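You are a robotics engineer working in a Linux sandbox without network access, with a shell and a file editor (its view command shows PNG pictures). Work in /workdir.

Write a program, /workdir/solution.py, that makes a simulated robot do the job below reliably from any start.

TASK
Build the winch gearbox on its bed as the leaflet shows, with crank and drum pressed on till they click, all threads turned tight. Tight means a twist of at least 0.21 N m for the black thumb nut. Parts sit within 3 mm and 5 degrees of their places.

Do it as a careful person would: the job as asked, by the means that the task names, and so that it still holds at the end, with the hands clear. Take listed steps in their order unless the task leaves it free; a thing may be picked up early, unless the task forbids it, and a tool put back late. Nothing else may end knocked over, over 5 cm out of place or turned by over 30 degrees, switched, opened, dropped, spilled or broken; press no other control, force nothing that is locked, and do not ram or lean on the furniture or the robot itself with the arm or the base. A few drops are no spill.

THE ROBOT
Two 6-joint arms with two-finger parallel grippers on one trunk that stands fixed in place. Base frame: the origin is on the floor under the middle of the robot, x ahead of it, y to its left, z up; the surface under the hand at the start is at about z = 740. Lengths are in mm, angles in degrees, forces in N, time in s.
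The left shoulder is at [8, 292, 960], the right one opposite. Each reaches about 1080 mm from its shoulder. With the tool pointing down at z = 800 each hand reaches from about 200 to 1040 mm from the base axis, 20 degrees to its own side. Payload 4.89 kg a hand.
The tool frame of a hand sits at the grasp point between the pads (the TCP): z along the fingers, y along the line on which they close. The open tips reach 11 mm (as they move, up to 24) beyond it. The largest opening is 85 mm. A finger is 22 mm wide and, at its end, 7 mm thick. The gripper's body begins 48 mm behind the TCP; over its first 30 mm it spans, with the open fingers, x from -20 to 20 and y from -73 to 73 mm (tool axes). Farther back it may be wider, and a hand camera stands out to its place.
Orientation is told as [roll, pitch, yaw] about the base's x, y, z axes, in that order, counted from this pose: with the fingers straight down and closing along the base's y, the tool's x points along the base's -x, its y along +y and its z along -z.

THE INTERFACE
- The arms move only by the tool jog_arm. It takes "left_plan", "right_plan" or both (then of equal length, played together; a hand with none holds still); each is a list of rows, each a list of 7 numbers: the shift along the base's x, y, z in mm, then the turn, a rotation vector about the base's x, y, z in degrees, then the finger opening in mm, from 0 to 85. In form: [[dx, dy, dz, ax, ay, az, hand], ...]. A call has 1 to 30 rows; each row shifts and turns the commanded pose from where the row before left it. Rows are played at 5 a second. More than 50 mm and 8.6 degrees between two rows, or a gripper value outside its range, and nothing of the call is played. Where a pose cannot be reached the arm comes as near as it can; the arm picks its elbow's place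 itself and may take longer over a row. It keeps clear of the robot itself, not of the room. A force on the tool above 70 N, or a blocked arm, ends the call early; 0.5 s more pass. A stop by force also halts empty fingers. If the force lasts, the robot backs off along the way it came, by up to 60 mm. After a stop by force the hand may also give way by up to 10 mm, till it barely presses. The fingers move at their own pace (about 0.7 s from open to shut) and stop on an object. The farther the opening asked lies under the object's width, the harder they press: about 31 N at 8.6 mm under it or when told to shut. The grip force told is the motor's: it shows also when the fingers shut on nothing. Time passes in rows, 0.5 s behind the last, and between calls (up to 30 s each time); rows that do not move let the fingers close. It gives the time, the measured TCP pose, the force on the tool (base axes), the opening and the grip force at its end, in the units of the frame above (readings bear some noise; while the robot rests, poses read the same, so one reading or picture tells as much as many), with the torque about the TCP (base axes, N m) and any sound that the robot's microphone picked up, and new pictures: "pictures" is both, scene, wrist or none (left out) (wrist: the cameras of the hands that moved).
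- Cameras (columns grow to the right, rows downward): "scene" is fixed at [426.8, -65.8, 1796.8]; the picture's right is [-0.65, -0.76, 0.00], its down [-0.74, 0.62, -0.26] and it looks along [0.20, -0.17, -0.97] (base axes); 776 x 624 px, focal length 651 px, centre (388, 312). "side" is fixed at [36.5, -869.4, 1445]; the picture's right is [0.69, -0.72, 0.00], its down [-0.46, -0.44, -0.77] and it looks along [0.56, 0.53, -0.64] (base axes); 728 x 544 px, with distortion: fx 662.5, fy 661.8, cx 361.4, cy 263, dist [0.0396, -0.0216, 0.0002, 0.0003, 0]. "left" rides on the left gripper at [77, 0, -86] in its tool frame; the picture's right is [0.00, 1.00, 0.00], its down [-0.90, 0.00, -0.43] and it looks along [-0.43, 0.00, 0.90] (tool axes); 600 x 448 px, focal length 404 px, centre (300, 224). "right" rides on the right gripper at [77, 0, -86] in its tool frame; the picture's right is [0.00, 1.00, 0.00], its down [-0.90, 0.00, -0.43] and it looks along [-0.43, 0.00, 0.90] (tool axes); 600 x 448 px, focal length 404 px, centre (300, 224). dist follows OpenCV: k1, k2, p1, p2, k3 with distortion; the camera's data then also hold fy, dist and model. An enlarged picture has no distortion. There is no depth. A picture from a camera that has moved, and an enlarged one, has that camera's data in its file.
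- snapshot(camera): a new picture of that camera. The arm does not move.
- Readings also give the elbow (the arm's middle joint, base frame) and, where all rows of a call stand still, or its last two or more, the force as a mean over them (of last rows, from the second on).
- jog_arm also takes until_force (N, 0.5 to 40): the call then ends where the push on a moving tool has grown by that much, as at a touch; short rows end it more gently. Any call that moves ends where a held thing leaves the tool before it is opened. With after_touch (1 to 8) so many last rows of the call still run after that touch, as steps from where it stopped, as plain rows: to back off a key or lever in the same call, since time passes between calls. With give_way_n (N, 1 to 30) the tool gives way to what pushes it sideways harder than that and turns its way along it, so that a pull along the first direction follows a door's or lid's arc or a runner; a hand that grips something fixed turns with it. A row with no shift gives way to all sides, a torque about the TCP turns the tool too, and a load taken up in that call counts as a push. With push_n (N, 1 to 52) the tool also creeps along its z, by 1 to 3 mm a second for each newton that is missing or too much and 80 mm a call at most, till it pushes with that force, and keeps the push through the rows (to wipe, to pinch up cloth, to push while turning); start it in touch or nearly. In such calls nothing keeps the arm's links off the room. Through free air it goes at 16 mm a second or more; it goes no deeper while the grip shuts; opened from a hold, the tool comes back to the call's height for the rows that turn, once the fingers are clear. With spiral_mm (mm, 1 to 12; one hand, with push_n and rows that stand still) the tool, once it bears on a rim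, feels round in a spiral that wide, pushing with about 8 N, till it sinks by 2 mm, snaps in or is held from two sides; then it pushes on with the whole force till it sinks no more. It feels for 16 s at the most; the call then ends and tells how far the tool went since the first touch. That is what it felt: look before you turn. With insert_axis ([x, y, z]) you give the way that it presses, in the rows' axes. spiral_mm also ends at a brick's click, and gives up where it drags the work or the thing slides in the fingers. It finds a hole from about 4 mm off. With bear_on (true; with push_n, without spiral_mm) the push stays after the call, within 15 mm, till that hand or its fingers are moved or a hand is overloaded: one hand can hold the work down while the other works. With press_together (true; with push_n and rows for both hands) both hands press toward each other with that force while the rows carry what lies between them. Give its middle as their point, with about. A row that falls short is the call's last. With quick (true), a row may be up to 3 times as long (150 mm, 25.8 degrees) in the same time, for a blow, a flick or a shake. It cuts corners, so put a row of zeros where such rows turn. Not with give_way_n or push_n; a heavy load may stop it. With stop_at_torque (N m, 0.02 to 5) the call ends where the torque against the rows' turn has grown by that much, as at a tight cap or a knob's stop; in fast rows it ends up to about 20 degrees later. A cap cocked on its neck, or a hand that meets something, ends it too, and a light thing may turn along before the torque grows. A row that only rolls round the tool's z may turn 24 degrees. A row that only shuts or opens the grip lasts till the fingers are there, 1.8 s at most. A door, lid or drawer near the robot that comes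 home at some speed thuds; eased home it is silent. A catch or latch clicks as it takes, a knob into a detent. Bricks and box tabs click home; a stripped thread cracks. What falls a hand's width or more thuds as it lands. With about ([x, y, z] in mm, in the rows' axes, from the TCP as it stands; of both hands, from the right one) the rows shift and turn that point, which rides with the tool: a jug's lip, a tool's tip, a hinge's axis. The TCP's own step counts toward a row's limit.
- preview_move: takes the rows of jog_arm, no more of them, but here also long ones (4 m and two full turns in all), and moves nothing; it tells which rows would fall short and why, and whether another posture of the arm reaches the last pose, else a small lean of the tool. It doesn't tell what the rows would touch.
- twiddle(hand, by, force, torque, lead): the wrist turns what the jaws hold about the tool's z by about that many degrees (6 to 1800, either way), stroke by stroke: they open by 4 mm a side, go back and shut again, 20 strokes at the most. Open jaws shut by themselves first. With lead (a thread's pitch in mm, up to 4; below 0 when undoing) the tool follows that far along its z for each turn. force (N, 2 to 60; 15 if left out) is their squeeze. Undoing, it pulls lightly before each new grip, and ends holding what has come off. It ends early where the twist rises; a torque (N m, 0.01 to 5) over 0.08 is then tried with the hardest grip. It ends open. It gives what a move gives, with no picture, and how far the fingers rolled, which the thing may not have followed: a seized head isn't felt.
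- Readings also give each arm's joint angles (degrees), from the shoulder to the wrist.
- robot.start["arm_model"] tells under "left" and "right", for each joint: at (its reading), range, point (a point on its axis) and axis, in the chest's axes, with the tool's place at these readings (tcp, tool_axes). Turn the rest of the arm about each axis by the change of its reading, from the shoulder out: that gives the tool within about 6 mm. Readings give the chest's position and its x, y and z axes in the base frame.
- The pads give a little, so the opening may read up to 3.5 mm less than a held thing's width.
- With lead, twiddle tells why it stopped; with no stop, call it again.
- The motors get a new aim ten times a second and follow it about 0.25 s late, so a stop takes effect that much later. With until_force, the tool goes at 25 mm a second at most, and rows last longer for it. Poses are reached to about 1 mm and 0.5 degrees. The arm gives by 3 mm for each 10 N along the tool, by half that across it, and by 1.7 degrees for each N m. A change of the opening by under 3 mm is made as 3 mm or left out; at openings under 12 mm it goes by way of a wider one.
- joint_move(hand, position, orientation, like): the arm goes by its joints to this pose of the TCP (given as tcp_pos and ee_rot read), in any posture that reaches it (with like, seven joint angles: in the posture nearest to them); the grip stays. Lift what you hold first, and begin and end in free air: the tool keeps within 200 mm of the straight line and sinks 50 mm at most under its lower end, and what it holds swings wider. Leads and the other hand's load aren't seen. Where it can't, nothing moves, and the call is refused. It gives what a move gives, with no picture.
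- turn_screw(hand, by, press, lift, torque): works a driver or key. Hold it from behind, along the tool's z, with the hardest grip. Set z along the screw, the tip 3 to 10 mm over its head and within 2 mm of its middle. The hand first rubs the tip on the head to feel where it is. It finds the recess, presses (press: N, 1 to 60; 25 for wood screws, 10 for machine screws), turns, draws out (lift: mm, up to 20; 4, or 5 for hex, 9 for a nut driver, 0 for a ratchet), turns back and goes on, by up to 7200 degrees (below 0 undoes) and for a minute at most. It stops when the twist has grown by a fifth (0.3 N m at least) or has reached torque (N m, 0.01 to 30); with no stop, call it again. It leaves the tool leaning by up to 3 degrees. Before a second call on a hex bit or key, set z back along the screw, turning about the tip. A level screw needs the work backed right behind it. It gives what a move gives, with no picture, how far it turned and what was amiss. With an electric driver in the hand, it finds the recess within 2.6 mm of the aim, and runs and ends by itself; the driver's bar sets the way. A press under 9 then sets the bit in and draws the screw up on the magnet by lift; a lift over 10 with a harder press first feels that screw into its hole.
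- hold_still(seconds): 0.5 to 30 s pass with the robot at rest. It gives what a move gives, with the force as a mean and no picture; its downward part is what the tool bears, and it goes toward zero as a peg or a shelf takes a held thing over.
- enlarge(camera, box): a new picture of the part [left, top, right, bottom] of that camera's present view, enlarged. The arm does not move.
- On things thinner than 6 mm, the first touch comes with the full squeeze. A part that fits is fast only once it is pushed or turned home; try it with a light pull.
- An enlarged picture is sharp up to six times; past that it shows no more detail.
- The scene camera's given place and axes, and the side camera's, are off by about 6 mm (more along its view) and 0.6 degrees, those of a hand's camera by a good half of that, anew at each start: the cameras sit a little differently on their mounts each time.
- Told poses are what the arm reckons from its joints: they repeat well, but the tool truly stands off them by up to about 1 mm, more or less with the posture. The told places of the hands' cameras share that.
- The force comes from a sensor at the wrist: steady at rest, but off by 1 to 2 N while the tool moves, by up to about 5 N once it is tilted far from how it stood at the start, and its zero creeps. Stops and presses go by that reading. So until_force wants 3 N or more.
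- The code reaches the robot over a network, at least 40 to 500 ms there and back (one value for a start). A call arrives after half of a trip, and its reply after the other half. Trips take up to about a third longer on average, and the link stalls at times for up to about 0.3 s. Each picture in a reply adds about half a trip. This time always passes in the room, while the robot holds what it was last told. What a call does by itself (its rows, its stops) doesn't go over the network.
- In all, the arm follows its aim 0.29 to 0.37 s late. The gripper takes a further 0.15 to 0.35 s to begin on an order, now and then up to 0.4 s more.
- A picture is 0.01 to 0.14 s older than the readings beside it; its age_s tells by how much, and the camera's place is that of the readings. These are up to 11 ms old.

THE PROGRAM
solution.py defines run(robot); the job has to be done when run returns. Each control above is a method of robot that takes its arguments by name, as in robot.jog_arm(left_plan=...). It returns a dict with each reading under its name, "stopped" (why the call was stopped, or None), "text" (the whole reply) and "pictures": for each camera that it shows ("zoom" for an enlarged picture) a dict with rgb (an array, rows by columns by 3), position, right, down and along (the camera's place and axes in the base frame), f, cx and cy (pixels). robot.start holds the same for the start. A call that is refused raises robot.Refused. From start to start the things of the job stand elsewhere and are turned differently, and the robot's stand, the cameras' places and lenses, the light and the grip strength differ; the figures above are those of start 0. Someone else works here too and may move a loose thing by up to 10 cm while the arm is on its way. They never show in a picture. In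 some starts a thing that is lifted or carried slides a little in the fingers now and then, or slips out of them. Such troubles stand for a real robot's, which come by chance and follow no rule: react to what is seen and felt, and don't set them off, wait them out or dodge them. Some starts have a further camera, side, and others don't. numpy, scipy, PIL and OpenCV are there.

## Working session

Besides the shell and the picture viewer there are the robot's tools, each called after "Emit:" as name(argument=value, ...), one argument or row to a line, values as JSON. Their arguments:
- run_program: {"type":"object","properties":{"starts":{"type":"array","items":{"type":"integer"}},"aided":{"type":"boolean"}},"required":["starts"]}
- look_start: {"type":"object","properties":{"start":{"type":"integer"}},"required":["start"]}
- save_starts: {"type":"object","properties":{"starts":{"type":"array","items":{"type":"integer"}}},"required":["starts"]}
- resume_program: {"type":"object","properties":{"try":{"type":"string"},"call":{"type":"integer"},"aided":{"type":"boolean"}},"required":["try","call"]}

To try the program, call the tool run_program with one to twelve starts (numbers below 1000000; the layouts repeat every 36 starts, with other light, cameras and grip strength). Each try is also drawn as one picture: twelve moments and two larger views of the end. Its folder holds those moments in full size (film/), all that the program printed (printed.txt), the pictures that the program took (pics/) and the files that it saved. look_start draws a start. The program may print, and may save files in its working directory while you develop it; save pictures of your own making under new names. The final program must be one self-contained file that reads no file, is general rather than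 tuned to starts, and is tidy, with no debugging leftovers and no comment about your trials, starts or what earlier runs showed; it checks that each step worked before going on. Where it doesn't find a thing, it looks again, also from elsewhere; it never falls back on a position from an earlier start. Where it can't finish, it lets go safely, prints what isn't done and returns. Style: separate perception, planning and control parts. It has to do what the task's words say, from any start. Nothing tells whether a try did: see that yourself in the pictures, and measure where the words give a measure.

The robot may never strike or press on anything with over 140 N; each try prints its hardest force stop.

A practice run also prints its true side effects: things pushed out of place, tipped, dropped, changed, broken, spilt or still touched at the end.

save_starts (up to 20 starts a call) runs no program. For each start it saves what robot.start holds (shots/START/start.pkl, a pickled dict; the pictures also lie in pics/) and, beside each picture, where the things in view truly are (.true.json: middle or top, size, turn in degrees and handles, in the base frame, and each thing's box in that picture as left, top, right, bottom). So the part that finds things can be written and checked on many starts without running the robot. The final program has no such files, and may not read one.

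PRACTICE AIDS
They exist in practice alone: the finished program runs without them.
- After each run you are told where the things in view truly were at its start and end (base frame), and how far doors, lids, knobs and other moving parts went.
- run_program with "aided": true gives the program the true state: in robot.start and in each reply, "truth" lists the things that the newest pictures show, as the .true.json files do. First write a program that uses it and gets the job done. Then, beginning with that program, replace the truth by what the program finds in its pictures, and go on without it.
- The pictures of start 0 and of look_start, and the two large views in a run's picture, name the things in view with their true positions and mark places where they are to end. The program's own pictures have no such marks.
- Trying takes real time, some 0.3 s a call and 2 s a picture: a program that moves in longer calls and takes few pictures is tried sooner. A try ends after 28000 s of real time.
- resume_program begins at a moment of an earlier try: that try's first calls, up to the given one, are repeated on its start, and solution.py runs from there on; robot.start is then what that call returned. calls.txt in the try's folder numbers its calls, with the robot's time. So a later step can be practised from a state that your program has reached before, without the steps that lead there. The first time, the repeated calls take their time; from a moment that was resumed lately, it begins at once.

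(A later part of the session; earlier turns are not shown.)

```bash
cd /workdir && cat src/30_plan*
```

```text
# ======================================================================================
# Planning: reach and room
# ======================================================================================

TIGHT, EASY, WIDE = 2.5, 7.0, 13.0    # sideways margins round obstacles
HEADROOM = 10.0                       # kept over obstacles on the way
TRAVEL_HEIGHT = 62.0                  # over the bench, where no loose part stands higher
CARRY_HEIGHT = 8.0                    # the same for a held part, which should not have far to fall
CLIMB = 0.8                           # the slope on which a way rises to an obstacle
BACK_OFF = 75.0                       # from a grip to the place from which the hand looks at it
RELEASE_GAP = 10.0                    # by which the fingers open to let go
DROP_HEIGHT = 3.0                     # from which a part may settle on the bench
DOME = np.vstack([-UP, circle(0.6, -0.8, 8), circle(0.92, -0.38, 12)])


def arm_posture(hand, stances):
    """For each stance: how much reach the arm has to spare (below 0 where it can't take it), points along
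    its wrist and forearm, and the yaw that the stance has when the last joint stays within its range."""
    axes = tool_axes(stances)
    wrist = stances[:, :3] - HAND_LENGTH * axes[:, :, 2] - SHOULDERS[hand]
    swing = np.arcsin(np.clip(WRIST_OFFSETS[hand] / np.hypot(wrist[:, 0], wrist[:, 1]), -1, 1))
    azimuth = np.degrees(np.arctan2(wrist[:, 1], wrist[:, 0]) - swing)
    side = heading(azimuth + 90)
    pivot = np.cross(axes[:, :, 2], side)
    bend = np.linalg.norm(pivot, axis=1, keepdims=True)
    pivot /= np.maximum(bend, 1e-6)
    knuckle = wrist - WRIST_LINK * pivot
    cuff = knuckle - WRIST_OFFSETS[hand] * side
    span = np.linalg.norm(cuff, axis=1, keepdims=True)
    along = (UPPER_ARM ** 2 - FOREARM ** 2 + span ** 2) / (2 * span)
    elbow = (along * cuff + np.sqrt(np.maximum(UPPER_ARM ** 2 - along ** 2, 0)) * np.cross(cuff, side)) / span
    twist = np.degrees(np.arctan2((pivot * axes[:, :, 1]).sum(1), -(pivot * axes[:, :, 0]).sum(1)))
    apart = [np.linalg.norm((wrist + SHOULDERS[hand] - place[OTHER[hand]][:3])[:, :2], axis=1) - room
             for place, room in ((SHOULDERS, 300), (PARKED, 210))]
    spare = np.min([813 - span[:, 0], span[:, 0] - 210, 300 * (bend[:, 0] - 0.35), 3 * (168 - np.abs(twist)),
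                    (cuff * heading(azimuth)).sum(1) - 120, *apart], 0)
    links = np.stack([knuckle, (knuckle + cuff) / 2] + [cuff + t * (elbow - cuff) for t in (0, 0.2, 0.4, 0.6)], 1)
    return spare, links + SHOULDERS[hand], azimuth - twist + wrapped(stances[:, YAW] - azimuth + twist)


def unwound(hand, stance):
    return np.append(stance[:YAW], arm_posture(hand, np.array([stance], float))[2])


def backed_off(stances, by):
    stances = np.array(stances, float)
    stances[..., :3] -= by * tool_axes(stances)[..., 2]
    return stances


def between(start, goal):
    """Stances closely spaced on the straight way."""
    count = int(max(np.linalg.norm((goal - start)[:3]) / 12, np.linalg.norm((goal - start)[3:]) / 5)) + 2
    return np.linspace(start, goal, count)


def surface_points(bodies, spacing):
    points = []
    for body in bodies:
        hull, n = ConvexHull(body), int(np.ptp(body, axis=0).max() / spacing) + 1
        weights = np.array([(i, j, n - i - j) for i in range(n + 1) for j in range(n + 1 - i)]) / n
        dense = (weights @ body[hull.simplices]).reshape(-1, 3)
        points += [body[hull.vertices], dense[np.unique(np.round(dense / spacing), axis=0, return_index=True)[1]]]
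    return np.vstack(points)


@cache
def finger_points(opening):
    bodies = finger_bodies(opening)
    return np.vstack([surface_points(bodies[:2], 7), surface_points(bodies[2:], 13)])


@cache
def wrist_points():
    return surface_points(WRIST_BODIES, 22)


@cache
def part_points(kind):
    return surface_points(kind.bodies, 10)


class Relief:
    """The height of all that stands on the bench, on a grid."""
    LOW, STEP, SHAPE = np.array([0.0, -1200.0]), 2.0, (800, 1200)

    def __init__(self, table, things):
        self.table, self.heights, self._grown = table, np.full(self.SHAPE, table, np.float32), {}
        for thing in things:
            for body in thing.bodies():
                self._add(body)

    def _cells(self, points):
        cells = np.rint((points[..., :2] - self.LOW) / self.STEP).astype(int)
        return np.clip(cells[..., 0], 0, self.SHAPE[0] - 1), np.clip(cells[..., 1], 0, self.SHAPE[1] - 1)

    def _add(self, body):
        (i0, i1), (j0, j1) = self._cells(np.array([body.min(0), body.max(0)]))
        places = self.LOW + self.STEP * grid(np.arange(i0, i1 + 1), np.arange(j0, j1 + 1))
        faces = ConvexHull(body).equations
        slopes = np.where(np.abs(faces[:, 2]) < 1e-6, 1e-6, faces[:, 2])
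        limits = -(places @ faces[:, :2].T + faces[:, 3]) / slopes
        top, bottom = limits[:, slopes > 0].min(1), limits[:, slopes < 0].max(1)
        window = self.heights[i0:i1 + 1, j0:j1 + 1]
        window[:] = np.maximum(window, np.where(top >= bottom, top, -np.inf).reshape(window.shape))

    def under(self, points, margin):
        """The greatest height within the margin round each point."""
        if margin not in self._grown:
            cells = np.arange(-int(margin / self.STEP), int(margin / self.STEP) + 1) * self.STEP
            self._grown[margin] = cv2.dilate(self.heights, np.uint8(np.hypot(cells, cells[:, None]) <= margin + 0.5))
        return self._grown[margin][self._cells(points)]

    def levels(self, point):
        """The heights on which something at this point could lie, the bench first."""
        return sorted({self.table, *np.round(self.under(point + circle(10), 0), 1)})

    def drop(self, thing):
        """How far the thing could sink; below 0 if it stands in or close by something."""
        points = thing.pose(part_points(thing.kind))
        return (points[:, 2] - self.under(points, EASY)).min()

    def gap(self, stances, points, margin, floor=0.0):
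        """For each stance, how far the tool with these points of its frame could still sink."""
        placed = points @ tool_axes(stances).swapaxes(1, 2) + stances[:, None, :3]
        return (placed[..., 2] - np.maximum(self.under(placed, margin), self.table + floor)).min(1)

    def arm_gap(self, hand, stances, margin):
        """The same for wrist, hand camera and forearm."""
        links = (arm_posture(hand, stances)[1][:, :, None] + 56 * DOME).reshape(len(stances), -1, 3)
        return np.minimum((links[..., 2] - self.under(links, margin)).min(1), self.gap(stances, wrist_points(), margin))

    def open_tracks(self, start, goal, area):
        """Pairs of turning points for ways that keep within the area and pass over few things, best first."""
        def cost(a, b):
            points = a[..., None, :] + np.linspace(0, 1, 40)[:, None] * (b - a)[..., None, :]
            risky = sum(self.under(points, margin) > self.table + 1 for margin in (WIDE, 2 * WIDE, 3 * WIDE))
            outside = ((points < area[0]) | (points > area[1]))[..., :2].any(-1)
            return np.linalg.norm(b - a, axis=-1) * (1 + (2 * risky + 6 * outside).mean(-1))

        start, goal = start[:3], np.append(goal[:2], start[2])
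        firsts = np.vstack([start, grid(*(np.arange(a, b, 35) for a, b in zip(area[0][:2], area[1][:2])), start[2:])])
        seconds = np.vstack([goal, goal + circle(100, count=16)])
        totals = cost(start, firsts)[:, None] + cost(firsts[:, None], seconds) + cost(seconds, goal)
        return [(firsts[k // len(seconds)], seconds[k % len(seconds)]) for k in np.argsort(totals, axis=None)[:60:3]]

    def route(self, hand, start, goal, points, area=None):
        """Stances that lead from start to goal clear of everything. For a held part give the area:
        it then goes low and over bare bench as far as it can."""
        start, goal = unwound(hand, start), unwound(hand, goal)
        near = np.append(start[:3] + goal[:3] + SHOULDERS[hand] * [0.5, 0.5, 0], start[3:] + goal[3:]) / [2.5, 2.5, 2, 2, 2, 2]
        detours = [[], [np.append(start[:3], goal[3:])], [np.append(goal[:3], start[3:])], [near],
                   [np.append(near[:3], start[3:]), np.append(near[:3], goal[3:])]]
        if area is not None:
            low = np.array([*goal[:2], min(start[2], goal[2]), *goal[3:]])
            detours = [[np.append(first, start[3:]), np.append(second, goal[3:]), low]
                       for first, second in self.open_tracks(start, goal, area)] + detours
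        best = (-25.0, None)
        for margin, detour in itertools.product((WIDE, EASY), detours):
            corners = [start, *detour] + ([] if len(detour) == 3 else [goal])
            track = np.vstack([between(a, b) for a, b in zip(corners, corners[1:])])
            gap = np.minimum(self.gap(track, points, margin, TRAVEL_HEIGHT if area is None else CARRY_HEIGHT),
                             self.arm_gap(hand, track, margin))
            run = np.append(0, np.cumsum(np.linalg.norm(np.diff(track, axis=0) * [1, 1, 0, 2, 2, 2], axis=1)))
            ramps = track[:, 2] - gap + HEADROOM - CLIMB * np.maximum(np.abs(run[:, None] - run) - 12, 0)
            track[:, 2] = np.maximum(track[:, 2], ramps.max(1))
            best = max(best, (arm_posture(hand, track)[0].min(), [*track, goal]), key=lambda option: option[0])
            if best[0] > 0:
                break
        if not best[1]:
            raise Trouble(f"no free way for the {hand} hand")
        return best[1]

    def viewpoint(self, hand, target, distance, yaw, slant):
        """A stance from which the hand camera sees the target over the finger tips, as nearly as
        can be from that distance, towards that yaw and that far from straight down."""
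        aim = CAMERA_TILT / 2
        options = grid(aim - slant + np.arange(-48, 25, 6), yaw + np.arange(-180, 180, 15), distance * np.array([1, 1.25, 1.6, 2]))
        stances = np.column_stack([np.zeros((len(options), 4)), options[:, :2]])
        axes = tool_axes(stances)
        rays = axes @ [-np.sin(np.radians(aim)), 0, np.cos(np.radians(aim))]
        stances[:, :3] = target - options[:, 2:] * rays - axes @ CAMERA_AT
        costs = (np.abs(options[:, 0] - aim + slant) + 0.5 * np.abs(options[:, 1] - yaw) + 40 * (options[:, 2] / distance))
        usable = (arm_posture(hand, stances)[0] > 5) & (np.abs(options[:, 0]) < 50)
        for k in np.flatnonzero(usable)[np.argsort(costs[usable])]:
            stance = stances[k:k + 1]
            if min(self.gap(stance, finger_points(FULL_OPENING), WIDE, TRAVEL_HEIGHT),
                   self.arm_gap(hand, stance, WIDE)) > HEADROOM:
                return stance[0], costs[k]
        return None, np.inf


# ======================================================================================
# Planning: how to take a part and where to put it
# ======================================================================================

@dataclass(eq=False)
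class Grip:
    tool: Pose      # in the part's frame
    width: float
    exact: bool     # whether it holds the part truly enough to put it in
    cost: float


@dataclass
class Transfer:
    hand: str
    source: Pose    # of the part
    grip: Grip
    opening: float
    goal: Pose      # of the part
    seats: bool     # whether the goal is its seat

    def stances(self):
        return list(stances_for([self.source, self.goal], self.grip.tool))


@cache
def part_faces(kind):
    return [ConvexHull(body).equations for body in kind.bodies]


def fingers_clear(kind, tool, width):
    """Whether the fingers can close to that width without touching the part before."""
    fingers = tool(np.vstack([finger_points(width + gap) for gap in (4, 12, 24)]))
    return all((fingers @ faces[:, :3].T + faces[:, 3]).max(1).min() > 1 for faces in part_faces(kind))


@cache
def girth_grips(kind, steepest):
    """All ways in which the pads can hold the part across its axis, best first.
    The fingers come from at most `steepest` off that axis."""
    tilts = [(lean, 0) for lean in np.arange(-180, 180, 7.5) if abs(lean) <= steepest]
    tilts += [(0, roll) for roll in (-12, -6, 6, 12) if kind.period]
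    rises, grips = (0, 3, -3, 6, 10, -7) + (14, 18, 23) * (steepest > 90), []
    for (rank, girth), (lean, roll), side in itertools.product(enumerate(kind.girths), tilts, kind.sides):
        axes, depth = tool_axes([0, 0, 0, roll, lean, side]), tip_depth(girth.width)
        frame = Pose.level([girth.x, 0, 0], side)
        flanks = frame(grid([0], [-girth.width / 2, girth.width / 2], np.linspace(girth.low, girth.high, 41)))
        corner = PAD_HALF_WIDTH * abs(axes[2, 0]) + girth.width / 2 * abs(axes[2, 1])
        for offset, rise in itertools.product(np.linspace(-9, 9, 9 if girth.width < 12 else 5), rises):
            tool = Pose(frame([offset, 0, girth.tips + rise + corner]) - depth * axes[:, 2], axes)
            tool = tool.shifted(axes[:, 1] * tool.inverse()(flanks.mean(0))[1])
            x, _, z = tool.inverse()(flanks).T
            covered = (np.abs(x) <= PAD_HALF_WIDTH - 1) & (z <= depth - 0.5 * abs(axes[2, 0])) & (z >= depth - PAD_LENGTH)
            bite = covered.reshape(2, -1).mean(1).min() * (girth.high - girth.low)
            if bite >= (7.5 if roll else 3.5) and fingers_clear(kind, tool, girth.width):
                wanting = max(min(girth.high - max(girth.low, girth.tips), 10) - bite, 0)
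                cost = (abs(lean) + 3 * abs(roll) + min(abs(wrapped(side, 180)), 30) + abs(rise) + 0.3 * abs(offset)
                        + 3 * wanting + 20 * rank)
                grips.append(Grip(tool, girth.width, not rank and (not roll or kind is BRIDGE), cost))
    return sorted(grips, key=lambda grip: grip.cost)


@cache
def end_grips(kind):
    """The ways to hold a lying part by its two ends."""
    grips = []
    for turn, offset, bite in itertools.product(range(90, 450, 30 if kind.period else 180), (0, -5, 5, -8, 8, -10, 10), (2.5, 6)):
        axes = tool_axes([0, 0, 0, 90, 0, turn])
        tool = Pose(UP * kind.height / 2 + axes @ [offset, 0, bite - tip_depth(kind.height)], axes)
        if fingers_clear(kind, tool, kind.height):
            grips.append(Grip(tool, kind.height, False, 3 * abs(offset) - bite))
    return sorted(grips, key=lambda grip: grip.cost)


def stances_for(poses, tool):
    return np.array([stance_of(pose @ tool) for pose in poses])


def alike(kind, pose):
    """The poses in which the part looks just as in this one."""
    ends = [pose] + [flipped(kind, pose)] * bool(kind.reversible and pose.axes[2, 2] < 0.7)
    return [end @ Pose.level([0, 0, 0], turn) for end in ends for turn in np.arange(0, 360, kind.period or 15)]


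def stance_costs(relief, hand, stances, width, opening, lift, margin=TIGHT):
    """How awkward it is to grip or let go in each stance, with room for that lift; infinite where
    it cannot be done."""
    costs = np.full(len(stances), np.inf)
    usable = np.flatnonzero(tool_axes(stances)[:, 2, 2] < -0.42)
    if len(usable):
        moved = [stances[usable], backed_off(stances[usable], BACK_OFF), raised(stances[usable], lift)]
        spare = np.full(len(stances), -1.0)
        spare[usable] = arm_posture(hand, np.vstack(moved))[0].reshape(3, -1).min(0)
        usable = np.flatnonzero(spare > 0)
    for apart, back in ((opening, 0), (width, 0), (opening, 25), (opening, 50), (opening, BACK_OFF)):
        if len(usable):
            placed = backed_off(stances[usable], back)
            usable = usable[(relief.gap(placed, finger_points(apart), margin) > 0.4) & (relief.arm_gap(hand, placed, EASY) > 5)]
    if len(usable):
        cramped = sum(relief.gap(stances[usable], finger_points(opening), wider) < 0.4 for wider in (EASY, WIDE))
        cramped += relief.arm_gap(hand, stances[usable], WIDE) < 2 * HEADROOM
        costs[usable] = 15 * cramped + np.maximum(12 - spare[usable], 0) + 0.5 * np.abs(stances[usable, ROLL])
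    return costs


def shunning(stances, failed):
    """Extra costs for the stances that are like those in which something went wrong before."""
    offsets = stances[:, None] - np.reshape(failed, (-1, 6))
    offsets[..., YAW] = wrapped(offsets[..., YAW])
    return 30 * np.exp(-np.linalg.norm(offsets, axis=-1) / 30).sum(1)


def free_spots(relief, spots, near):
    """Of these bare spots, some with room all round and within easy reach of the right hand."""
    reach = np.linalg.norm((spots - SHOULDERS["right"])[:, :2], axis=1)
    spots = spots[(reach > 400) & (reach < 820) & (relief.under(spots, 52) <= relief.table + 1)]
    spots, chosen = spots[np.argsort(np.linalg.norm(spots - near, axis=1))], []
    for spot in spots:
        if all(np.linalg.norm(spot - other) > 45 for other in chosen):
            chosen.append(spot)
    return chosen[:25]


def standing(kind, spots, attitudes, relief):
    """Poses of the part on the bench at these spots, tilted in one of these ways, in which it touches nothing."""
    points, poses = part_points(kind), []
    for spot, axes, yaw in itertools.product(spots, attitudes, np.arange(0, 360, 30)):
        pose = Pose(np.zeros(3), turned(UP * yaw) @ axes)
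        pose = pose.shifted(spot - pose(UP * kind.height / 2) * [1, 1, 0] - UP * pose(points)[:, 2].min())
        if relief.under(pose(points), WIDE).max() <= relief.table + 1:
            poses.append(pose)
    return poses


def handy(relief, kind, poses):
    """Of these poses of a lying part, those in which the right hand can take it at a slant from its
    top end, as it must to stand it up."""
    stances = np.array([[*pose(UP * kind.height / 2) + 30 * UP, 0, lean, bearing(pose.axes[:, 2]) + turn]
                        for pose in poses for lean, turn in ((48, 0), (-48, 180))]).reshape(-1, 6)
    costs = stance_costs(relief, "right", stances, 0, 40, 70).reshape(-1, 2).min(1)
    return [pose for pose, cost in zip(poses, costs) if cost < 10] or poses


def destinations(relief, thing, seat_pose, spots):
    """Where the thing may go next, best first: whether that is its seat, its poses there, the grips
    for it, and the room that the fingers need. A part that cannot be stood up in one go is set down
    leaning, so that it tips the rest of the way, or else brought into the open as it lies."""
    kind = thing.kind
    if thing.upright or kind is AXLE:
        yield True, alike(kind, seat_pose), [grip for grip in girth_grips(kind, 60 if kind is AXLE else 23) if grip.exact], TIGHT
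    near = free_spots(relief, spots, thing.middle)
    if kind is AXLE:
        grips, goals = girth_grips(kind, 120), handy(relief, kind, standing(kind, near, [turned([0, 90, 0])], relief))
    elif thing.upright:
        grips, goals = girth_grips(kind, 60), standing(kind, near, [np.eye(3)], relief)
    else:
        grips, goals = girth_grips(kind, 180), handy(relief, kind, standing(kind, near, [thing.pose.axes], relief))
        for tilt in (0, 15, 35, 55, 70, 90):
            if tilt < max(thing.tilt - 40, 1):
                attitudes = [turned(tilt * heading(turn + 90)) for turn in np.arange(0, (tilt and kind.period) or 1, 90)]
                yield False, standing(kind, near[:6], attitudes, relief), grips, TIGHT
    for margin in (TIGHT, 0.0):
        yield False, goals, grips, margin
        yield False, goals, end_grips(kind), margin


def plan_transfer(relief, thing, seat_pose, spots, yaw_now, failed):
    """The easiest way to bring the thing to its seat with the right hand, or else with either hand
    to a handier place; None if there is none. It shuns the stances that have failed."""
    sources = alike(thing.kind, thing.pose)

    @cache
    def picks_with(grip, hand, opening, margin):
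        picks, lift = stances_for(sources, grip.tool), 70 if thing.kind is AXLE else 45
        return picks, stance_costs(relief, hand, picks, grip.width, opening, lift, margin) + shunning(picks, failed)

    for seats, goals, grips, margin in destinations(relief, thing, seat_pose, spots):
        best = (np.inf, None)
        for grip, hand, gap in itertools.product(grips if goals else [], ["right"] + ["left"] * (not seats), (22, 10)):
            cost = grip.cost + 25 * (hand == "left") + 20 * (gap < 22)
            if cost >= best[0]:
                continue
            picks, pick_costs = picks_with(grip, hand, grip.width + gap, margin)
            if cost + pick_costs.min() >= best[0]:
                continue
            places = raised(stances_for(goals, grip.tool), 0 if seats else DROP_HEIGHT)
            place_costs = stance_costs(relief, hand, places, grip.width, grip.width + RELEASE_GAP, 70) + shunning(places, failed)
            place_costs += 0.02 * np.linalg.norm(places[:, :3] - thing.middle, axis=1) * (not seats)
            pick_yaws, place_yaws = arm_posture(hand, picks)[2], arm_posture(hand, places)[2]
            totals = (cost + (pick_costs + 0.02 * np.abs(pick_yaws - yaw_now))[:, None] + place_costs
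                      + 0.04 * np.abs(pick_yaws[:, None] - place_yaws))
            i, j = np.unravel_index(np.argmin(totals), totals.shape)
            if totals[i, j] < best[0]:
                best = (totals[i, j], Transfer(hand, sources[i], grip, grip.width + gap, goals[j], seats))
        if best[1]:
            return best[1]
    return None


def settled_hold(measured, grip):
    """The part's pose in the tool frame once the pads have centred and squared it."""
    error = measured @ grip
    lean = Rotation.from_matrix(error.axes).as_rotvec(degrees=True)[1]
    return Pose(error.at * [1, 0, 1], turned([0, lean, 0])) @ grip.inverse()
```

```bash
cd /workdir && cat src/40_arm* src/45_scout*
```

```text
# ======================================================================================
# Control: the arms
# ======================================================================================

ROW_SHIFT, ROW_TURN, MOST_ROWS = 45.0, 7.5, 30
FEELING_STEP, FEELING_FORCE = 3.0, 8.0


def rows_through(stances):
    poses = [tool_pose(stance) for stance in stances]
    return [[*(b.at - a.at), *Rotation.from_matrix(b.axes @ a.axes.T).as_rotvec(degrees=True)]
            for a, b in zip(poses, poses[1:])]


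def rows_along(way, pace):
    """Rows for the way through these stances, slowing down at its ends and at sharp corners."""
    corners = [way[0]]
    for stance in way[1:]:
        if np.abs(stance - corners[-1]).max() > 0.2:
            corners.append(stance)
    steps = np.diff(corners, axis=0) / np.repeat([ROW_SHIFT, ROW_TURN], 3) / pace
    lengths = np.linalg.norm(steps, axis=1)
    marks = np.append(0, np.cumsum(lengths))
    bends = np.linalg.norm(np.diff(steps / lengths[:, None], axis=0), axis=1)
    halts, stops = [0, *marks[1:-1][bends > 0.72], marks[-1]], [0]
    for a, b in zip(halts, halts[1:]):
        count = int(np.ceil(b - a)) + 2
        shares = np.minimum(np.minimum(np.arange(1, count + 1), np.arange(count, 0, -1)), 3)
        stops += list(a + (b - a) * np.cumsum(shares) / shares.sum())
    return rows_through(np.column_stack([np.interp(stops, marks, values) for values in np.transpose(corners)]))


class Arm:
    """One arm with its gripper and its camera."""

    def __init__(self, robot, hand):
        self.robot, self.hand, self.reading = robot, hand, robot.start
        self.opening, self.heard = FULL_OPENING, ""
        self.lens = robot.start["pictures"][hand]
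        self.camera = self.pose.inverse() @ camera_pose(self.lens)
        self.mount, self.gains = Pose(np.zeros(3)), white_balance(self.lens["rgb"], np.ones(3))

    @property
    def stance(self):
        return unwound(self.hand, np.append(self.reading[f"{self.hand}_tcp_pos"], self.reading[f"{self.hand}_ee_rot"]))

    @property
    def pose(self):
        return tool_pose(self.stance)

    @property
    def width(self):
        return self.reading[f"{self.hand}_width"]

    def call(self, control, **given):
        """Runs a control, and gives the reason why it stopped early, if it did."""
        try:
            self.reading = getattr(self.robot, control)(**given)
        except self.robot.Refused as refusal:
            raise Trouble(f"{control} was refused: {refusal}")
        self.heard += f" {self.reading.get('heard') or ''}"
        return self.reading["stopped"]

    def jog(self, rows, **options):
        plan = [[*map(float, row), float(self.opening)] for row in rows]
        return self.call("jog_arm", **{f"{self.hand}_plan": plan}, **options)

    def follow(self, way, pace=1.0):
        """Moves through free air along these stances, and makes up for what is missing at the end."""
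        for rest in (way, way[-1:]):
            rows = rows_along([self.stance, *rest], pace)
            for part in np.array_split(rows, len(rows) // (MOST_ROWS - 1) + 1):
                stopped = self.jog([*part, np.zeros(6)])
                if stopped:
                    raise Trouble(stopped)
            if np.linalg.norm((self.stance - way[-1])[:3]) < 2.5:
                return
        raise Trouble(f"the {self.hand} hand did not get where it was sent")

    def feel(self, goal):
        """Moves slowly towards the goal till it touches something. Gives the way that is left."""
        start, goal = self.stance, unwound(self.hand, goal)
        count = int(np.clip(np.linalg.norm((goal - start)[:3]) / FEELING_STEP, 1, MOST_ROWS))
        self.jog(rows_through(np.linspace(start, goal, count + 1)), until_force=FEELING_FORCE)
        return np.linalg.norm((self.stance - goal)[:3])

    def press(self, force, turns, **options):
        """Pushes straight down with that force for as many rows as there are turns about the upright."""
        self.jog([[0, 0, 0, 0, 0, turn] for turn in turns], push_n=force, insert_axis=[0, 0, -1], **options)

    def grip(self, opening):
        self.opening = min(opening, FULL_OPENING)
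        self.jog([np.zeros(6)])

    def back_off(self, by=BACK_OFF):
        self.follow([backed_off(self.stance, by)], pace=0.5)

    def look(self, point=None, size=0.0):
        """A new view: the whole picture, or the part that shows so many mm round the point."""
        whole = np.array(self.lens["rgb"].shape[1::-1])
        corner, extent = np.zeros(2), whole
        if point is not None:
            camera = self.pose @ self.camera @ self.mount
            extent = whole * np.clip(size * self.lens["f"] / np.linalg.norm(point - camera.at) / whole[1], 0.25, 1)
            corner = np.clip(project(self.lens, camera, point) - extent / 2, 0, whole - extent)
        window = [int(round(value)) for value in (*corner, *(corner + extent))]
        picture = self.robot.enlarge(camera=self.hand, box=window)["pictures"]["zoom"]
        if point is None:
            self.gains = white_balance(picture["rgb"], self.gains)
        fingers = [self.pose(body) for body in finger_bodies(self.width, 0.5)]
        return View(picture, self.mount, white_balance(picture["rgb"], self.gains), fingers)


@dataclass
class Bench:
    """What is known about the things on the bench."""
    bed: Pose = field(default_factory=lambda: Pose.level(UP * BENCH_TOP))
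    fixed: list = field(default_factory=list)
    loose: list = field(default_factory=list)
    fitted: list = field(default_factory=list)
    missing: list = field(default_factory=list)     # each with the pose in which it was last known
    spots: np.ndarray = None

    @property
    def table(self):
        return self.bed.at[2]

    def things(self, but=None):
        return [thing for thing in self.fixed + self.loose + self.fitted if thing is not but]

    def relief(self, but=None):
        return Relief(self.table, self.things(but))

    def racked(self, thing):
        """Whether it is an axle that stands in the rack."""
        return thing.kind is AXLE and thing.upright and abs(thing.pose.at[2] - self.table - RACK_FLOOR) < 2

    def file(self, thing, under=None):
        """Moves the thing to that list, or takes it out of all."""
        for things in (self.fixed, self.loose, self.fitted, self.missing):
            things[:] = [other for other in things if other is not thing] + [thing] * (things is under)


class Hands:
    """Moves either arm about the bench while the other one waits out of the way."""

    def __init__(self, robot, bench):
        self.arms, self.bench = {hand: Arm(robot, hand) for hand in ("left", "right")}, bench

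    def travel(self, arm, stance, load=None):
        """`load` is the held thing, with its pose in the tool frame."""
        points = [finger_points(round(arm.width))]
        points.append(load.pose(part_points(load.kind)) if load else finger_points(round(arm.opening)))
        area = self.bench.bed.at + CARRY_AREA if load else None
        arm.follow(self.bench.relief().route(arm.hand, arm.stance, stance, np.vstack(points), area), 0.55 if load else 1.0)

    def park(self, but=None):
        for hand, arm in self.arms.items():
            if hand != but and np.abs(arm.stance - PARKED[hand]).max() > 10:
                self.travel(arm, PARKED[hand])

    def send(self, hand, stance, opening):
        self.park(but=hand)
        arm = self.arms[hand]
        arm.opening = min(opening, FULL_OPENING)
        self.travel(arm, stance)
        return arm
# ======================================================================================
# Control: looking round
# ======================================================================================

SURVEY_DISTANCE = 430.0
SURVEY = [("left", x, 540) for x in (260, 20, -220)] + [("right", -220, 170), ("right", -220, -270), ("right", 20, -270),
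                                                        ("right", 260, -270), ("right", 260, 170), ("right", 20, 170)]
SURVEY_SHIFTS = [(0, 0, 0), (-90, 110, 0), (40, -400, 0)]
# Distance, yaw and slant of the views of the bed from which each hand camera is calibrated.
CALIBRATION = {"right": [(280, 0, 12), (190, -90, 12), (200, -150, 12), (190, 0, 30), (180, 0, 0), (190, 90, 12), (200, 150, 12)],
               "left": [(330, -45, 40), (200, -45, 40), (220, -100, 30), (220, 10, 30)]}
SEATED = 2.5    # how far off its seat a part may seem to sit


def view_size(kind):
    """How many mm a close view of such a part should show."""
    return 45 + 2 * max(abs(x) + radius for x, _, radius in kind.rings)


class Scout:
    """Carries the hand cameras about, and keeps what is known of the bench up to date."""

    def __init__(self, hands, bench):
        self.hands, self.bench = hands, bench

    def view(self, target, distance, yaw=0.0, slant=0.0, size=None, hands=("right", "left")):
        """A list with one view of the target; empty if no hand gets to see it."""
        relief = self.bench.relief()
        options = [(*relief.viewpoint(hand, target, distance, yaw, slant), hand) for hand in hands]
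        stance, cost, hand = min(options, key=lambda option: option[1] + 40 * (option[2] == "left"))
        if stance is None:
            return []
        try:
            arm = self.hands.send(hand, stance, FULL_OPENING)
        except Trouble:
            return []
        return [arm.look(target, size) if size else arm.look()]

    def survey(self, shift):
        """Views of the whole workplace, by hand."""
        views = {"left": [], "right": []}
        for hand, x, y in SURVEY:
            views[hand] += self.view(self.bench.bed.at + [x, y, 0] + shift, SURVEY_DISTANCE, hands=[hand])
        return views

    def explore(self):
        """Finds the bed, what stands round it, and the parts; calibrates the hand cameras on the way."""
        bench = self.bench
        bench.fixed = [Thing(Kind("unseen", "", [box([200, -1100, 0], [1500, 1100, 275])]), bench.bed)]
        self.hands.park()
        bench.bed = self.look_for_bed()
        surveys = self.survey(SURVEY_SHIFTS[0])
        views = surveys["left"] + surveys["right"]
        self.note_fixtures(views)
        for hand in ("right", "left"):
            mount = self.calibrate_hand(hand)
            for view in surveys[hand]:
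                view.remount(mount)
        self.note_fixtures(views)
        bench.spots = find_bare_spots(self.chart(views), bench.table)
        self.note_parts(views)
        for shift in SURVEY_SHIFTS[1:]:
            if any(self.lacking(kind) for kind in KIT):
                self.note_parts(sum(self.survey(shift).values(), []))

    def look_for_bed(self):
        views = []
        for x, y in itertools.product((650, 850, 450), (-300, 50, -600)):
            views += self.view(np.array([x, y, BENCH_TOP]), SURVEY_DISTANCE, slant=10, hands=["right"])
            bed = find_bed(views, BENCH_TOP) if views else None
            if bed:
                return bed
        raise Defeat("the bed is not found")

    def calibrate_hand(self, hand):
        arm, views = self.hands.arms[hand], []
        for farther in (0, 40):
            for distance, yaw, slant in CALIBRATION[hand]:
                views += self.view(self.bench.bed([0, 0, BUSH_TOP]), distance + farther, yaw, slant, 150, [hand])
            try:
                arm.mount, self.bench.bed = calibrate(views, self.bench.bed, hand == "left")
                return arm.mount
            except Trouble as trouble:
                print(f"{hand} camera: {trouble}")
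        if hand == "right":
            raise Defeat("the right hand camera cannot be calibrated")
        return arm.mount

    def chart(self, views):
        return Chart(views, self.bench.bed.at + [-340, -600, 0], self.bench.bed.at + [440, 560, 0])

    def unexplained(self, views, but=None):
        """The views with only the bench top left in them, and what is not yet known on it."""
        known = [thing for thing in self.bench.things() if thing.kind is not but]
        return [view.less(known, 2.0, self.bench.bed.at + box(*BENCH_AREA)) for view in views]

    def known(self, kind):
        return [thing for thing in self.bench.loose if thing.kind is kind]

    def lacking(self, kind):
        return KIT[kind] - sum(thing.kind is kind for thing in self.bench.loose + self.bench.fitted)

    def note_fixtures(self, views):
        bed = self.bench.bed
        self.bench.fixed = [Thing(kind, bed) for kind in BED] + find_leaflets(views, bed) + find_clutter(views, bed)

    def note_parts(self, views):
        """Looks for the parts that are still lacking, as they were laid out."""
        bench = self.bench
        if self.lacking(BRIDGE):
            pose = find_bridge(self.chart(self.unexplained(views)), bench.table + REST.height)
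            if pose:
                self.note(Thing(BRIDGE, pose))
        for kinds in ([SHORT_SPACER, LONG_SPACER, PINION, DOUBLE_GEAR, DRUM_GEAR, CRANK, DRUM], [NUT]):
            wanted = {kind: self.lacking(kind) for kind in kinds if self.lacking(kind)}
            bench.loose += find_parts(self.unexplained(views), wanted, bench.table)
        if self.lacking(AXLE):
            self.note_rack(views)

    def note(self, thing):
        self.bench.file(thing, self.bench.loose)
        if thing.kind is BRIDGE and thing.upright and abs(thing.pose.at[2] - self.bench.table - REST.height) < 1:
            self.bench.fixed.append(Thing(REST, thing.pose.shifted(-UP * REST.height)))

    def note_rack(self, views):
        """Finds the rack, and looks into each of its slots."""
        bench = self.bench
        before = [thing for thing in bench.things() if thing.kind is RACK or bench.racked(thing)]
        pose = find_rack(self.chart(views), bench.table, self.lacking(AXLE) + sum(map(bench.racked, before)))
        axles = []
        for x in RACK_SLOTS if pose else ():
            axle = Thing(AXLE, pose @ Pose.level([x, 0, RACK_FLOOR]))
            for view in self.view(axle.pose(UP * AXLE.height), 190, 0, 10, view_size(AXLE) + 30):
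                axles += [Thing(AXLE, seen) for seen in [sight(view, axle, [])] if seen]
        if axles:
            for thing in before:
                bench.file(thing)
            bench.fixed.append(Thing(RACK, pose))
            bench.loose += axles

    def find(self, kind):
        """The loose parts of this kind, after a search if one went missing or none is known."""
        bench, examined = self.bench, []
        lost = [thing for thing in bench.missing if thing.kind is kind]
        near = np.append(lost[0].middle[:2], bench.table) if lost else bench.bed.at
        for shift in [None] * bool(lost) + SURVEY_SHIFTS:
            if self.lacking(kind) and (lost or not self.known(kind)):
                views = sum(self.survey(shift).values() if shift else (self.view(near, 340, yaw, 8) for yaw in (0, 120)), [])
                if views and kind is AXLE and (not lost or bench.racked(lost[0])):
                    self.note_rack(views)
                for shape, place in likely_places(self.unexplained(views, but=PLATE), kind, bench.table, near, examined)[:4]:
                    if self.lacking(kind):
                        examined.append(place)
                        self.examine(shape, place)
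        for thing in lost:
            bench.file(thing)
        if not self.known(kind):
            raise Defeat(f"no {kind.name} is found")
        return self.known(kind)

    def examine(self, shape, place):
        """Looks at the place from all sides, and notes the part if it is there."""
        length, relief = np.ptp(np.vstack(shape.bodies), axis=0).max(), self.bench.relief()
        views = sum((self.view(place, 170 + 0.7 * length, yaw, 28, 90 + length) for yaw in (150, 60, -30, -120)), [])
        thing = find_pose(views, shape, place, self.bench.things(), relief.levels)
        if thing and relief.drop(thing) < REST.height + 3:
            self.note(thing)

    def height_on_pin(self, thing, rises):
        """By how much the thing sits over the pose in which it is believed to be; None if it is gone.
        The right hand has just backed off from it."""
        kind, arm, top = thing.kind, self.hands.arms["right"], thing.pose(UP * thing.kind.height)
        views, yaw = [arm.look(top, view_size(kind))], arm.stance[YAW]
        for turns in ([-110], [110, 180]):
            for turn in turns:
                views += self.view(top, 170 + 100 * (kind is BRIDGE), yaw + turn * np.sign(yaw + 0.1), 25, view_size(kind), ["right"])
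            rise = sight_on_pin(views, kind, thing.pose, rises)
            if rise is not None and abs(rise) <= SEATED:
                break
        return rise
```

```bash
cd /workdir && cat src/50_job* && cat dev/h_main.py dev/rec.py dev/h_drop.py && ls dev runs
```

```text
# ======================================================================================
# Control: the job
# ======================================================================================

ATTEMPTS = 12
HOVER = 14.0                           # over the place where a carried part first touches
SLIDE = 6.5                            # how far a part may have slid out of the fingers unnoticed
WIGGLE = [3] * 4 + [-3] * 8 + [3] * 4  # degrees a row, to let gear teeth find their gaps
PRESSING_FORCES = (30, 38, 46)


@dataclass
class Load:
    """A part in the fingers."""
    arm: Arm
    thing: Thing
    hold: Pose      # in the tool frame
    width: float

    def check(self):
        if self.arm.width < self.width - 5:
            raise Trouble("it slipped out of the fingers")


class Builder:
    """Takes the parts to their seats, one step of the leaflet after the other."""

    def __init__(self, robot):
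        self.bench = Bench()
        self.hands = Hands(robot, self.bench)
        self.scout = Scout(self.hands, self.bench)
        self.to_do, self.load = list(STEPS), None

    def build(self):
        self.scout.explore()
        while self.to_do:
            self.fit(self.to_do[0])
            print(f"done: {self.to_do.pop(0).title}")

    def fit(self, seat):
        failed = []
        for _ in range(ATTEMPTS):
            transfer = None
            try:
                if not self.seated(seat):
                    thing, transfer = self.plan(seat, failed)
                    self.pick(thing, transfer)
                    self.place(transfer, seat)
                for thing in self.seated(seat):
                    self.check_seat(thing, seat)
                    if seat.home:
                        (self.screw if seat.kind is NUT else self.press_home)(thing, seat)
                    return
            except Trouble as trouble:
                print(f"{seat.title}: {trouble}")
                failed += transfer.stances() if transfer else []
                self.let_go(seat)
        raise Defeat(f"gave up on the {seat.title}")

    def seated(self, seat):
        """A list with the part that was put on this seat, if there is one."""
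        place = seat.pose(self.bench.bed, seat.rest).at
        return [thing for thing in self.bench.fitted
                if thing.kind is seat.kind and np.linalg.norm((thing.pose.at - place)[:2]) < 5]

    def plan(self, seat, failed):
        """A part for this seat, fallen ones first, and its way there or else to a handier place."""
        bench = self.bench
        thing = min(self.scout.find(seat.kind),
                    key=lambda thing: (thing.upright, np.linalg.norm(thing.middle - SHOULDERS["right"])))
        transfer = plan_transfer(bench.relief(but=thing), thing, seat.pose(bench.bed, seat.rest), bench.spots,
                                 self.hands.arms["right"].stance[YAW], failed)
        if not transfer:
            bench.file(thing, bench.missing)
            raise Trouble("there is no way to take it")
        return thing, transfer

    def pick(self, thing, transfer):
        bench, grip = self.bench, transfer.grip
        thing.pose = transfer.source
        arm = self.hands.send(transfer.hand, backed_off(stance_of(thing.pose @ grip.tool), BACK_OFF), transfer.opening)
        bench.file(thing, bench.missing)
        pose = sight(arm.look(thing.middle, view_size(thing.kind) + thing.kind.height / 2), thing, bench.things())
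        if not pose:
            raise Trouble("it is no longer where it was seen")
        thing.pose = pose
        grasp = unwound(arm.hand, stance_of(pose @ grip.tool))
        arm.follow([backed_off(grasp, 40)], pace=0.5)
        if arm.feel(grasp) > 3:
            arm.back_off()
            raise Trouble("the fingers met something on the way down")
        arm.grip(0)
        if abs(arm.width - grip.width) > 4:
            arm.grip(transfer.opening)
            arm.back_off()
            raise Trouble("the fingers did not close on it")
        bench.file(thing)
        self.load, arm.heard = Load(arm, thing, settled_hold(arm.pose.inverse() @ pose, grip.tool), grip.width), ""

    def place(self, transfer, seat):
        """A part that is set down lying or leaning has to be looked for again."""
        if not transfer.seats:
            self.lower(transfer.goal, 0)
            self.release(transfer.goal, self.bench.loose if self.load.thing.upright else self.bench.missing)
        elif self.lower(transfer.goal, seat.entry - seat.rest) < SLIDE:
            self.release(transfer.goal, self.bench.fitted)
        else:
            raise Trouble("it does not go on to its seat")

    def check_seat(self, thing, seat):
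        rise = self.scout.height_on_pin(thing, np.arange(-10 if seat.home else -3, 24))
        if rise is None:
            self.bench.file(thing, self.bench.missing)
            raise Trouble("it is not on its seat")
        thing.pose = thing.pose.shifted(UP * rise * (abs(rise) > SEATED))
        if rise > SEATED:
            self.bench.file(thing, self.bench.loose)
            raise Trouble(f"it sits {rise} mm too high")

    def lower(self, goal, way):
        """Carries the load over the goal and lowers it by feel; for the last `way` mm it slides
        on a pin or in a hole. Gives by how much it stays short."""
        load, arm, kind = self.load, self.load.arm, self.load.thing.kind
        home = unwound(arm.hand, stance_of(goal @ load.hold.inverse()))
        self.hands.travel(arm, raised(home, way + HOVER), Thing(kind, load.hold))
        place, short = home[:2], np.inf
        for attempt in range(5):
            load.check()
            arm.feel(np.array([*place, home[2] - 5, *home[3:]]))
            before, short = short, arm.stance[2] - home[2]
            if short < 2 or way < 2 or before - 0.5 < short < SLIDE:
                break
            if attempt and short > way - 5:
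                arm.press(10, [0] * 5, spiral_mm=5)
            else:
                pin = (goal.at - arm.pose.at) * [1, 1, 0]
                arm.press(10, WIGGLE if kind.toothed else [0] * 8, about=pin.tolist())
            place = arm.stance[:2]
        load.check()
        return short

    def release(self, pose, under):
        load, self.load = self.load, None
        load.thing.pose = pose
        self.bench.file(load.thing, under)
        load.arm.grip(load.width + RELEASE_GAP)
        load.arm.back_off()

    def let_go(self, seat):
        """Puts a held part back where it came from. One that has slipped out counts as missing,
        unless it may have fallen on to its seat."""
        load, bench = self.load, self.bench
        if not load:
            return
        try:
            load.check()
            short = self.lower(load.thing.pose, -bench.relief().drop(load.thing))
            self.release(load.thing.pose, bench.loose if short < SLIDE else bench.missing)
        except Trouble:
            if self.load:
                self.load, pose = None, load.arm.pose @ load.hold
                fall = seat.pose(bench.bed, seat.rest).at - pose.at
                over_seat = np.linalg.norm(fall[:2]) < 10
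                load.thing.pose = pose.shifted(fall * over_seat)
                bench.file(load.thing, bench.fitted if over_seat else bench.missing)
                load.arm.grip(load.width + RELEASE_GAP)

    def screw(self, nut, seat):
        """Turns the nut down its stud till the twist rises to NUT_TORQUE."""
        tips, opening = NUT.girths[0].tips, NUT.girths[0].width + RELEASE_GAP
        grasp = self.stance_over(nut, tips, opening, but=nut)
        arm = self.hands.send("right", raised(grasp, 25), opening)
        arm.feel(grasp)
        stopped = None
        for _ in range(6):
            stopped = stopped or arm.call("twiddle", hand="right", by=1800, lead=THREAD_PITCH, torque=NUT_TORQUE)
        arm.grip(opening)
        arm.back_off()
        nut.pose = seat.pose(self.bench.bed, seat.home)
        rise = self.scout.height_on_pin(nut, np.arange(-3, 14))
        if rise is None:
            self.bench.file(nut, self.bench.missing)
            raise Trouble("it came off its stud")
        if rise > SEATED or "torque asked" not in (stopped or ""):
            nut.pose = nut.pose.shifted(UP * max(rise, 0))
            raise Trouble(f"it is not tight yet ({stopped})")

    def press_home(self, thing, seat):
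        """Presses on the part with shut finger tips till it clicks."""
        touch = self.stance_over(thing, thing.kind.height + 1, 0)
        arm = self.hands.send("right", raised(touch, 20), 0)
        arm.feel(raised(touch, -6))
        for force in PRESSING_FORCES:
            if "snap" not in arm.heard:
                arm.press(force, [0] * 10)
        arm.back_off()
        if "snap" not in arm.heard:
            raise Trouble("no click was heard")

    def stance_over(self, thing, tips, opening, but=None):
        """The upright stance of the right hand with its tips that high over the thing's foot,
        turned so that it has room."""
        relief, now = self.bench.relief(but), self.hands.arms["right"].stance[YAW]
        at = thing.pose.at + UP * (tips + tip_depth(opening))
        stances = grid(at[:1], at[1:2], at[2:], [0], [0], now + np.arange(-180, 180, 15))
        spare, _, yaws = arm_posture("right", stances)
        cramped = sum(relief.gap(stances, finger_points(opening), margin) < 0 for margin in (TIGHT, EASY))
        return unwound("right", stances[np.argmin(1000 * (spare < 0) + 200 * cramped + np.abs(yaws - now))])


def run(robot):
    builder = Builder(robot)
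    try:
        builder.build()
    except (Trouble, Defeat) as trouble:
        print(f"{trouble}. Not done: {', '.join(seat.title for seat in builder.to_do)}")
    try:
        builder.hands.park()
    except Trouble as trouble:
        print(f"the hands are not parked: {trouble}")
# ---------------------------------------------------------------- dev harness: the real program, recorded
import traceback as _tb, time as _time
_print, _log = print, open('log.txt', 'w')
_state = {}
STOP_AFTER = None


def print(*a):
    r = _state['rec']
    _print(f"[{r._n} t={r.time:.0f}]", *a, file=_log, flush=True)
    if not str(a[0]).startswith('done:'):
        _print(f"[{r._n}]", *a)


def _snapshot(builder):
    b = builder.bench
    out = {name: [(t.kind.name, t.kind.colour, t.kind.bodies if t.kind.name in ('clutter', 'unseen') else None, t.pose.at.copy(), t.pose.axes.copy()) for t in getattr(b, name)]
           for name in ('fixed', 'loose', 'fitted', 'missing')}
    out['bed'] = (b.bed.at.copy(), b.bed.axes.copy())
    out['arms'] = {h: (a.mount.at.copy(), a.mount.axes.copy(), np.array(a.gains), a.opening) for h, a in builder.hands.arms.items()}
    out['to_do'] = len(builder.to_do)
    held = builder.load
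    out['held'] = held and (held.arm.hand, held.thing.kind.name, held.hold.at.copy(), held.hold.axes.copy())
    return out


class _Rec(Recorder):
    time = 0.0

    def _save(self, name, given, reply):
        self.time = reply.get('time_s', self.time)
        NOTE.clear()
        if 'builder' in _state:
            NOTE.update(_snapshot(_state['builder']))
        NOTE['stack'] = [f.name for f in _tb.extract_stack() if f.filename.endswith('solution.py')][2:-2]
        NOTE['cpu'] = _time.process_time()
        Recorder._save(self, name, given, reply)


_Builder = Builder


class Builder(_Builder):
    def __init__(self, robot):
        _Builder.__init__(self, robot)
        _state['builder'] = self
        if STOP_AFTER is not None:
            self.to_do = self.to_do[:STOP_AFTER]


_run = run


def run(robot):
    _state['rec'] = _Rec(robot)
    try:
        _run(_state['rec'])
    except Exception:
        print(_tb.format_exc()[-900:])
    print(f"end, {len(_state['builder'].to_do)} to do, cpu {_time.process_time():.0f}, t {_state['rec'].time:.0f}")


# ---------------------------------------------------------------- dev-only recorder
import pickle as _pickle, os as _os


class Recorder:
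    def __init__(self, robot):
        self._robot, self.Refused, self.start, self._n = robot, robot.Refused, robot.start, 0
        self._file = open('rec.pkl', 'wb')
        self._save('start', {}, robot.start)

    def _save(self, name, given, reply):
        r = dict(reply)
        r['pictures'] = {c: dict(p, rgb=cv2.imencode('.jpg', p['rgb'], [cv2.IMWRITE_JPEG_QUALITY, 96, cv2.IMWRITE_JPEG_SAMPLING_FACTOR, cv2.IMWRITE_JPEG_SAMPLING_FACTOR_444])[1]) for c, p in reply.get('pictures', {}).items()}
        _pickle.dump((self._n, name, given, r, dict(NOTE)), self._file)
        self._file.flush()

    def __getattr__(self, name):
        def call(**given):
            self._n += 1
            reply = getattr(self._robot, name)(**given)
            self._save(name, given, reply)
            return reply
        return call


NOTE = {}
# ---------------------------------------------------------------- dev harness: the real program, recorded
import traceback as _tb, time as _time
_print, _log = print, open('log.txt', 'w')
_state = {}
STOP_AFTER = None


def print(*a):
    r = _state['rec']
    _print(f"[{r._n} t={r.time:.0f}]", *a, file=_log, flush=True)
    if str(a[0]).startswith(('end', 'Trace')):
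        _print(f"[{r._n}]", *a)


def _snapshot(builder):
    b = builder.bench
    out = {name: [(t.kind.name, t.kind.colour, t.kind.bodies if t.kind.name in ('clutter', 'unseen') else None, t.pose.at.copy(), t.pose.axes.copy()) for t in getattr(b, name)]
           for name in ('fixed', 'loose', 'fitted', 'missing')}
    out['bed'] = (b.bed.at.copy(), b.bed.axes.copy())
    out['arms'] = {h: (a.mount.at.copy(), a.mount.axes.copy(), np.array(a.gains), a.opening) for h, a in builder.hands.arms.items()}
    out['to_do'] = len(builder.to_do)
    held = builder.load
    out['held'] = held and (held.arm.hand, held.thing.kind.name, held.hold.at.copy(), held.hold.axes.copy())
    return out


class _Rec(Recorder):
    time = 0.0

    def _save(self, name, given, reply):
        self.time = reply.get('time_s', self.time)
        NOTE.clear()
        if 'builder' in _state:
            NOTE.update(_snapshot(_state['builder']))
        NOTE['stack'] = [f.name for f in _tb.extract_stack() if f.filename.endswith('solution.py')][2:-2]
        NOTE['cpu'] = _time.process_time()
        Recorder._save(self, name, given, reply)


class _Dropper:
    """dev only: lets go of the part somewhere along its first carry, to practise the recovery"""
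    def __init__(self, rec):
        self.rec, self.Refused, self.start, self.done = rec, rec.Refused, rec.start, set()
        self.rng = np.random.default_rng(int(abs(sum(rec.start['right_tcp_pos'])) * 1000) + SEED)
        self.first = self.rng.choice(FIRSTS)

    def __getattr__(self, name):
        return getattr(self.rec, name)

        b = _state['builder']; step = len(STEPS) - len(b.to_do)
        stack = [f.name for f in _tb.extract_stack()]
        if b.load and 'travel' in stack and step not in self.done and step >= self.first:
            key = [k for k in given if k.endswith('_plan')][0]; rows = [list(r) for r in given[key]]
            end = b.load.arm.stance[:2] + np.sum(rows, 0)[:2]
            last = np.linalg.norm(end - b.to_do[0].pose(b.bed if hasattr(b, 'bed') else b.bench.bed, 0).at[:2]) < 45
            if len(rows) > 8 and (last or self.rng.random() < 0.3):
                self.done.add(step)
                if self.rng.random() < CHANCE:
                    k = int(self.rng.integers(3, len(rows) - 2))
                    rows = rows[:k + 3]
                    for r in rows[k:]:
                        r[6] = b.load.width + 12
                    self.rec.jog_arm(**{key: rows + [[0.0] * 6 + [rows[-1][6]]] * (len(rows) < 30)})
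                    reply = dict(self.rec.jog_arm(**{key: [[0.0] * 7]}))
                    reply['stopped'] = 'injected drop'
                    return reply
        return self.rec.jog_arm(**given)


SEED, FIRSTS, CHANCE = 1, [0, 0, 0, 4, 7, 11], 0.8
_Builder = Builder


class Builder(_Builder):
    def __init__(self, robot):
        _Builder.__init__(self, robot)
        _state['builder'] = self
        if STOP_AFTER is not None:
            self.to_do = self.to_do[:STOP_AFTER]


_run = run


def run(robot):
    _state['rec'] = _Rec(robot)
    try:
        _run(_Dropper(_state['rec']))
    except Exception:
        print(_tb.format_exc()[-900:])
    print(f"end, {len(_state['builder'].to_do)} to do, cpu {_time.process_time():.0f}, t {_state['rec'].time:.0f}")
dev:
bed.png
beds.pkl
cal009.pkl
cases.pkl
colours.py
geo.py
h_carry.py
h_collect.py
h_drop.py
h_main.py
h_phys.py
layouts.py
load.py
mkcases.py
p5.py
parts.png
rec.py
replay.py
scenes0.png
scenes1.png
scenes2.png
scenes3.png
show.py
t.png
t2.png
t_axle.py
t_bridge.py
t_cal.py
t_cases.py
t_drops.py
t_exam.py
t_fallen.py
t_find.py
t_geo.py
t_geo2.py
t_geo3.py
t_held.py
t_moves.py
t_plan.py
t_rec.py
t_seat.py
t_seat2.py
t_show.py
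t_slide.py
t_survey.py
t_x.py

runs:
003_start0
004_start0
005_start0
006_start0
007_start0
008_start0
009_start0
009_start14
009_start21
009_start26
009_start3
009_start32
010_start0
011_start0
012_start1
012_start11
012_start13
012_start15
012_start16
012_start2
012_start3
012_start4
012_start5
012_start6
012_start7
012_start9
013_start0
013_start14
013_start3
014_start0
014_start1
014_start11
014_start12
014_start14
014_start15
014_start16
014_start18
014_start26
014_start5
014_start6
014_start8
015_start0
015_start11
015_start12
015_start14
015_start18
015_start20
015_start26
015_start5
016_start1
016_start13
016_start15
016_start16
016_start17
016_start19
016_start2
016_start3
016_start4
016_start6
017_start21
017_start22
017_start23
017_start24
017_start26
017_start27
017_start28
017_start29
017_start30
017_start31
017_start7
017_start9
```

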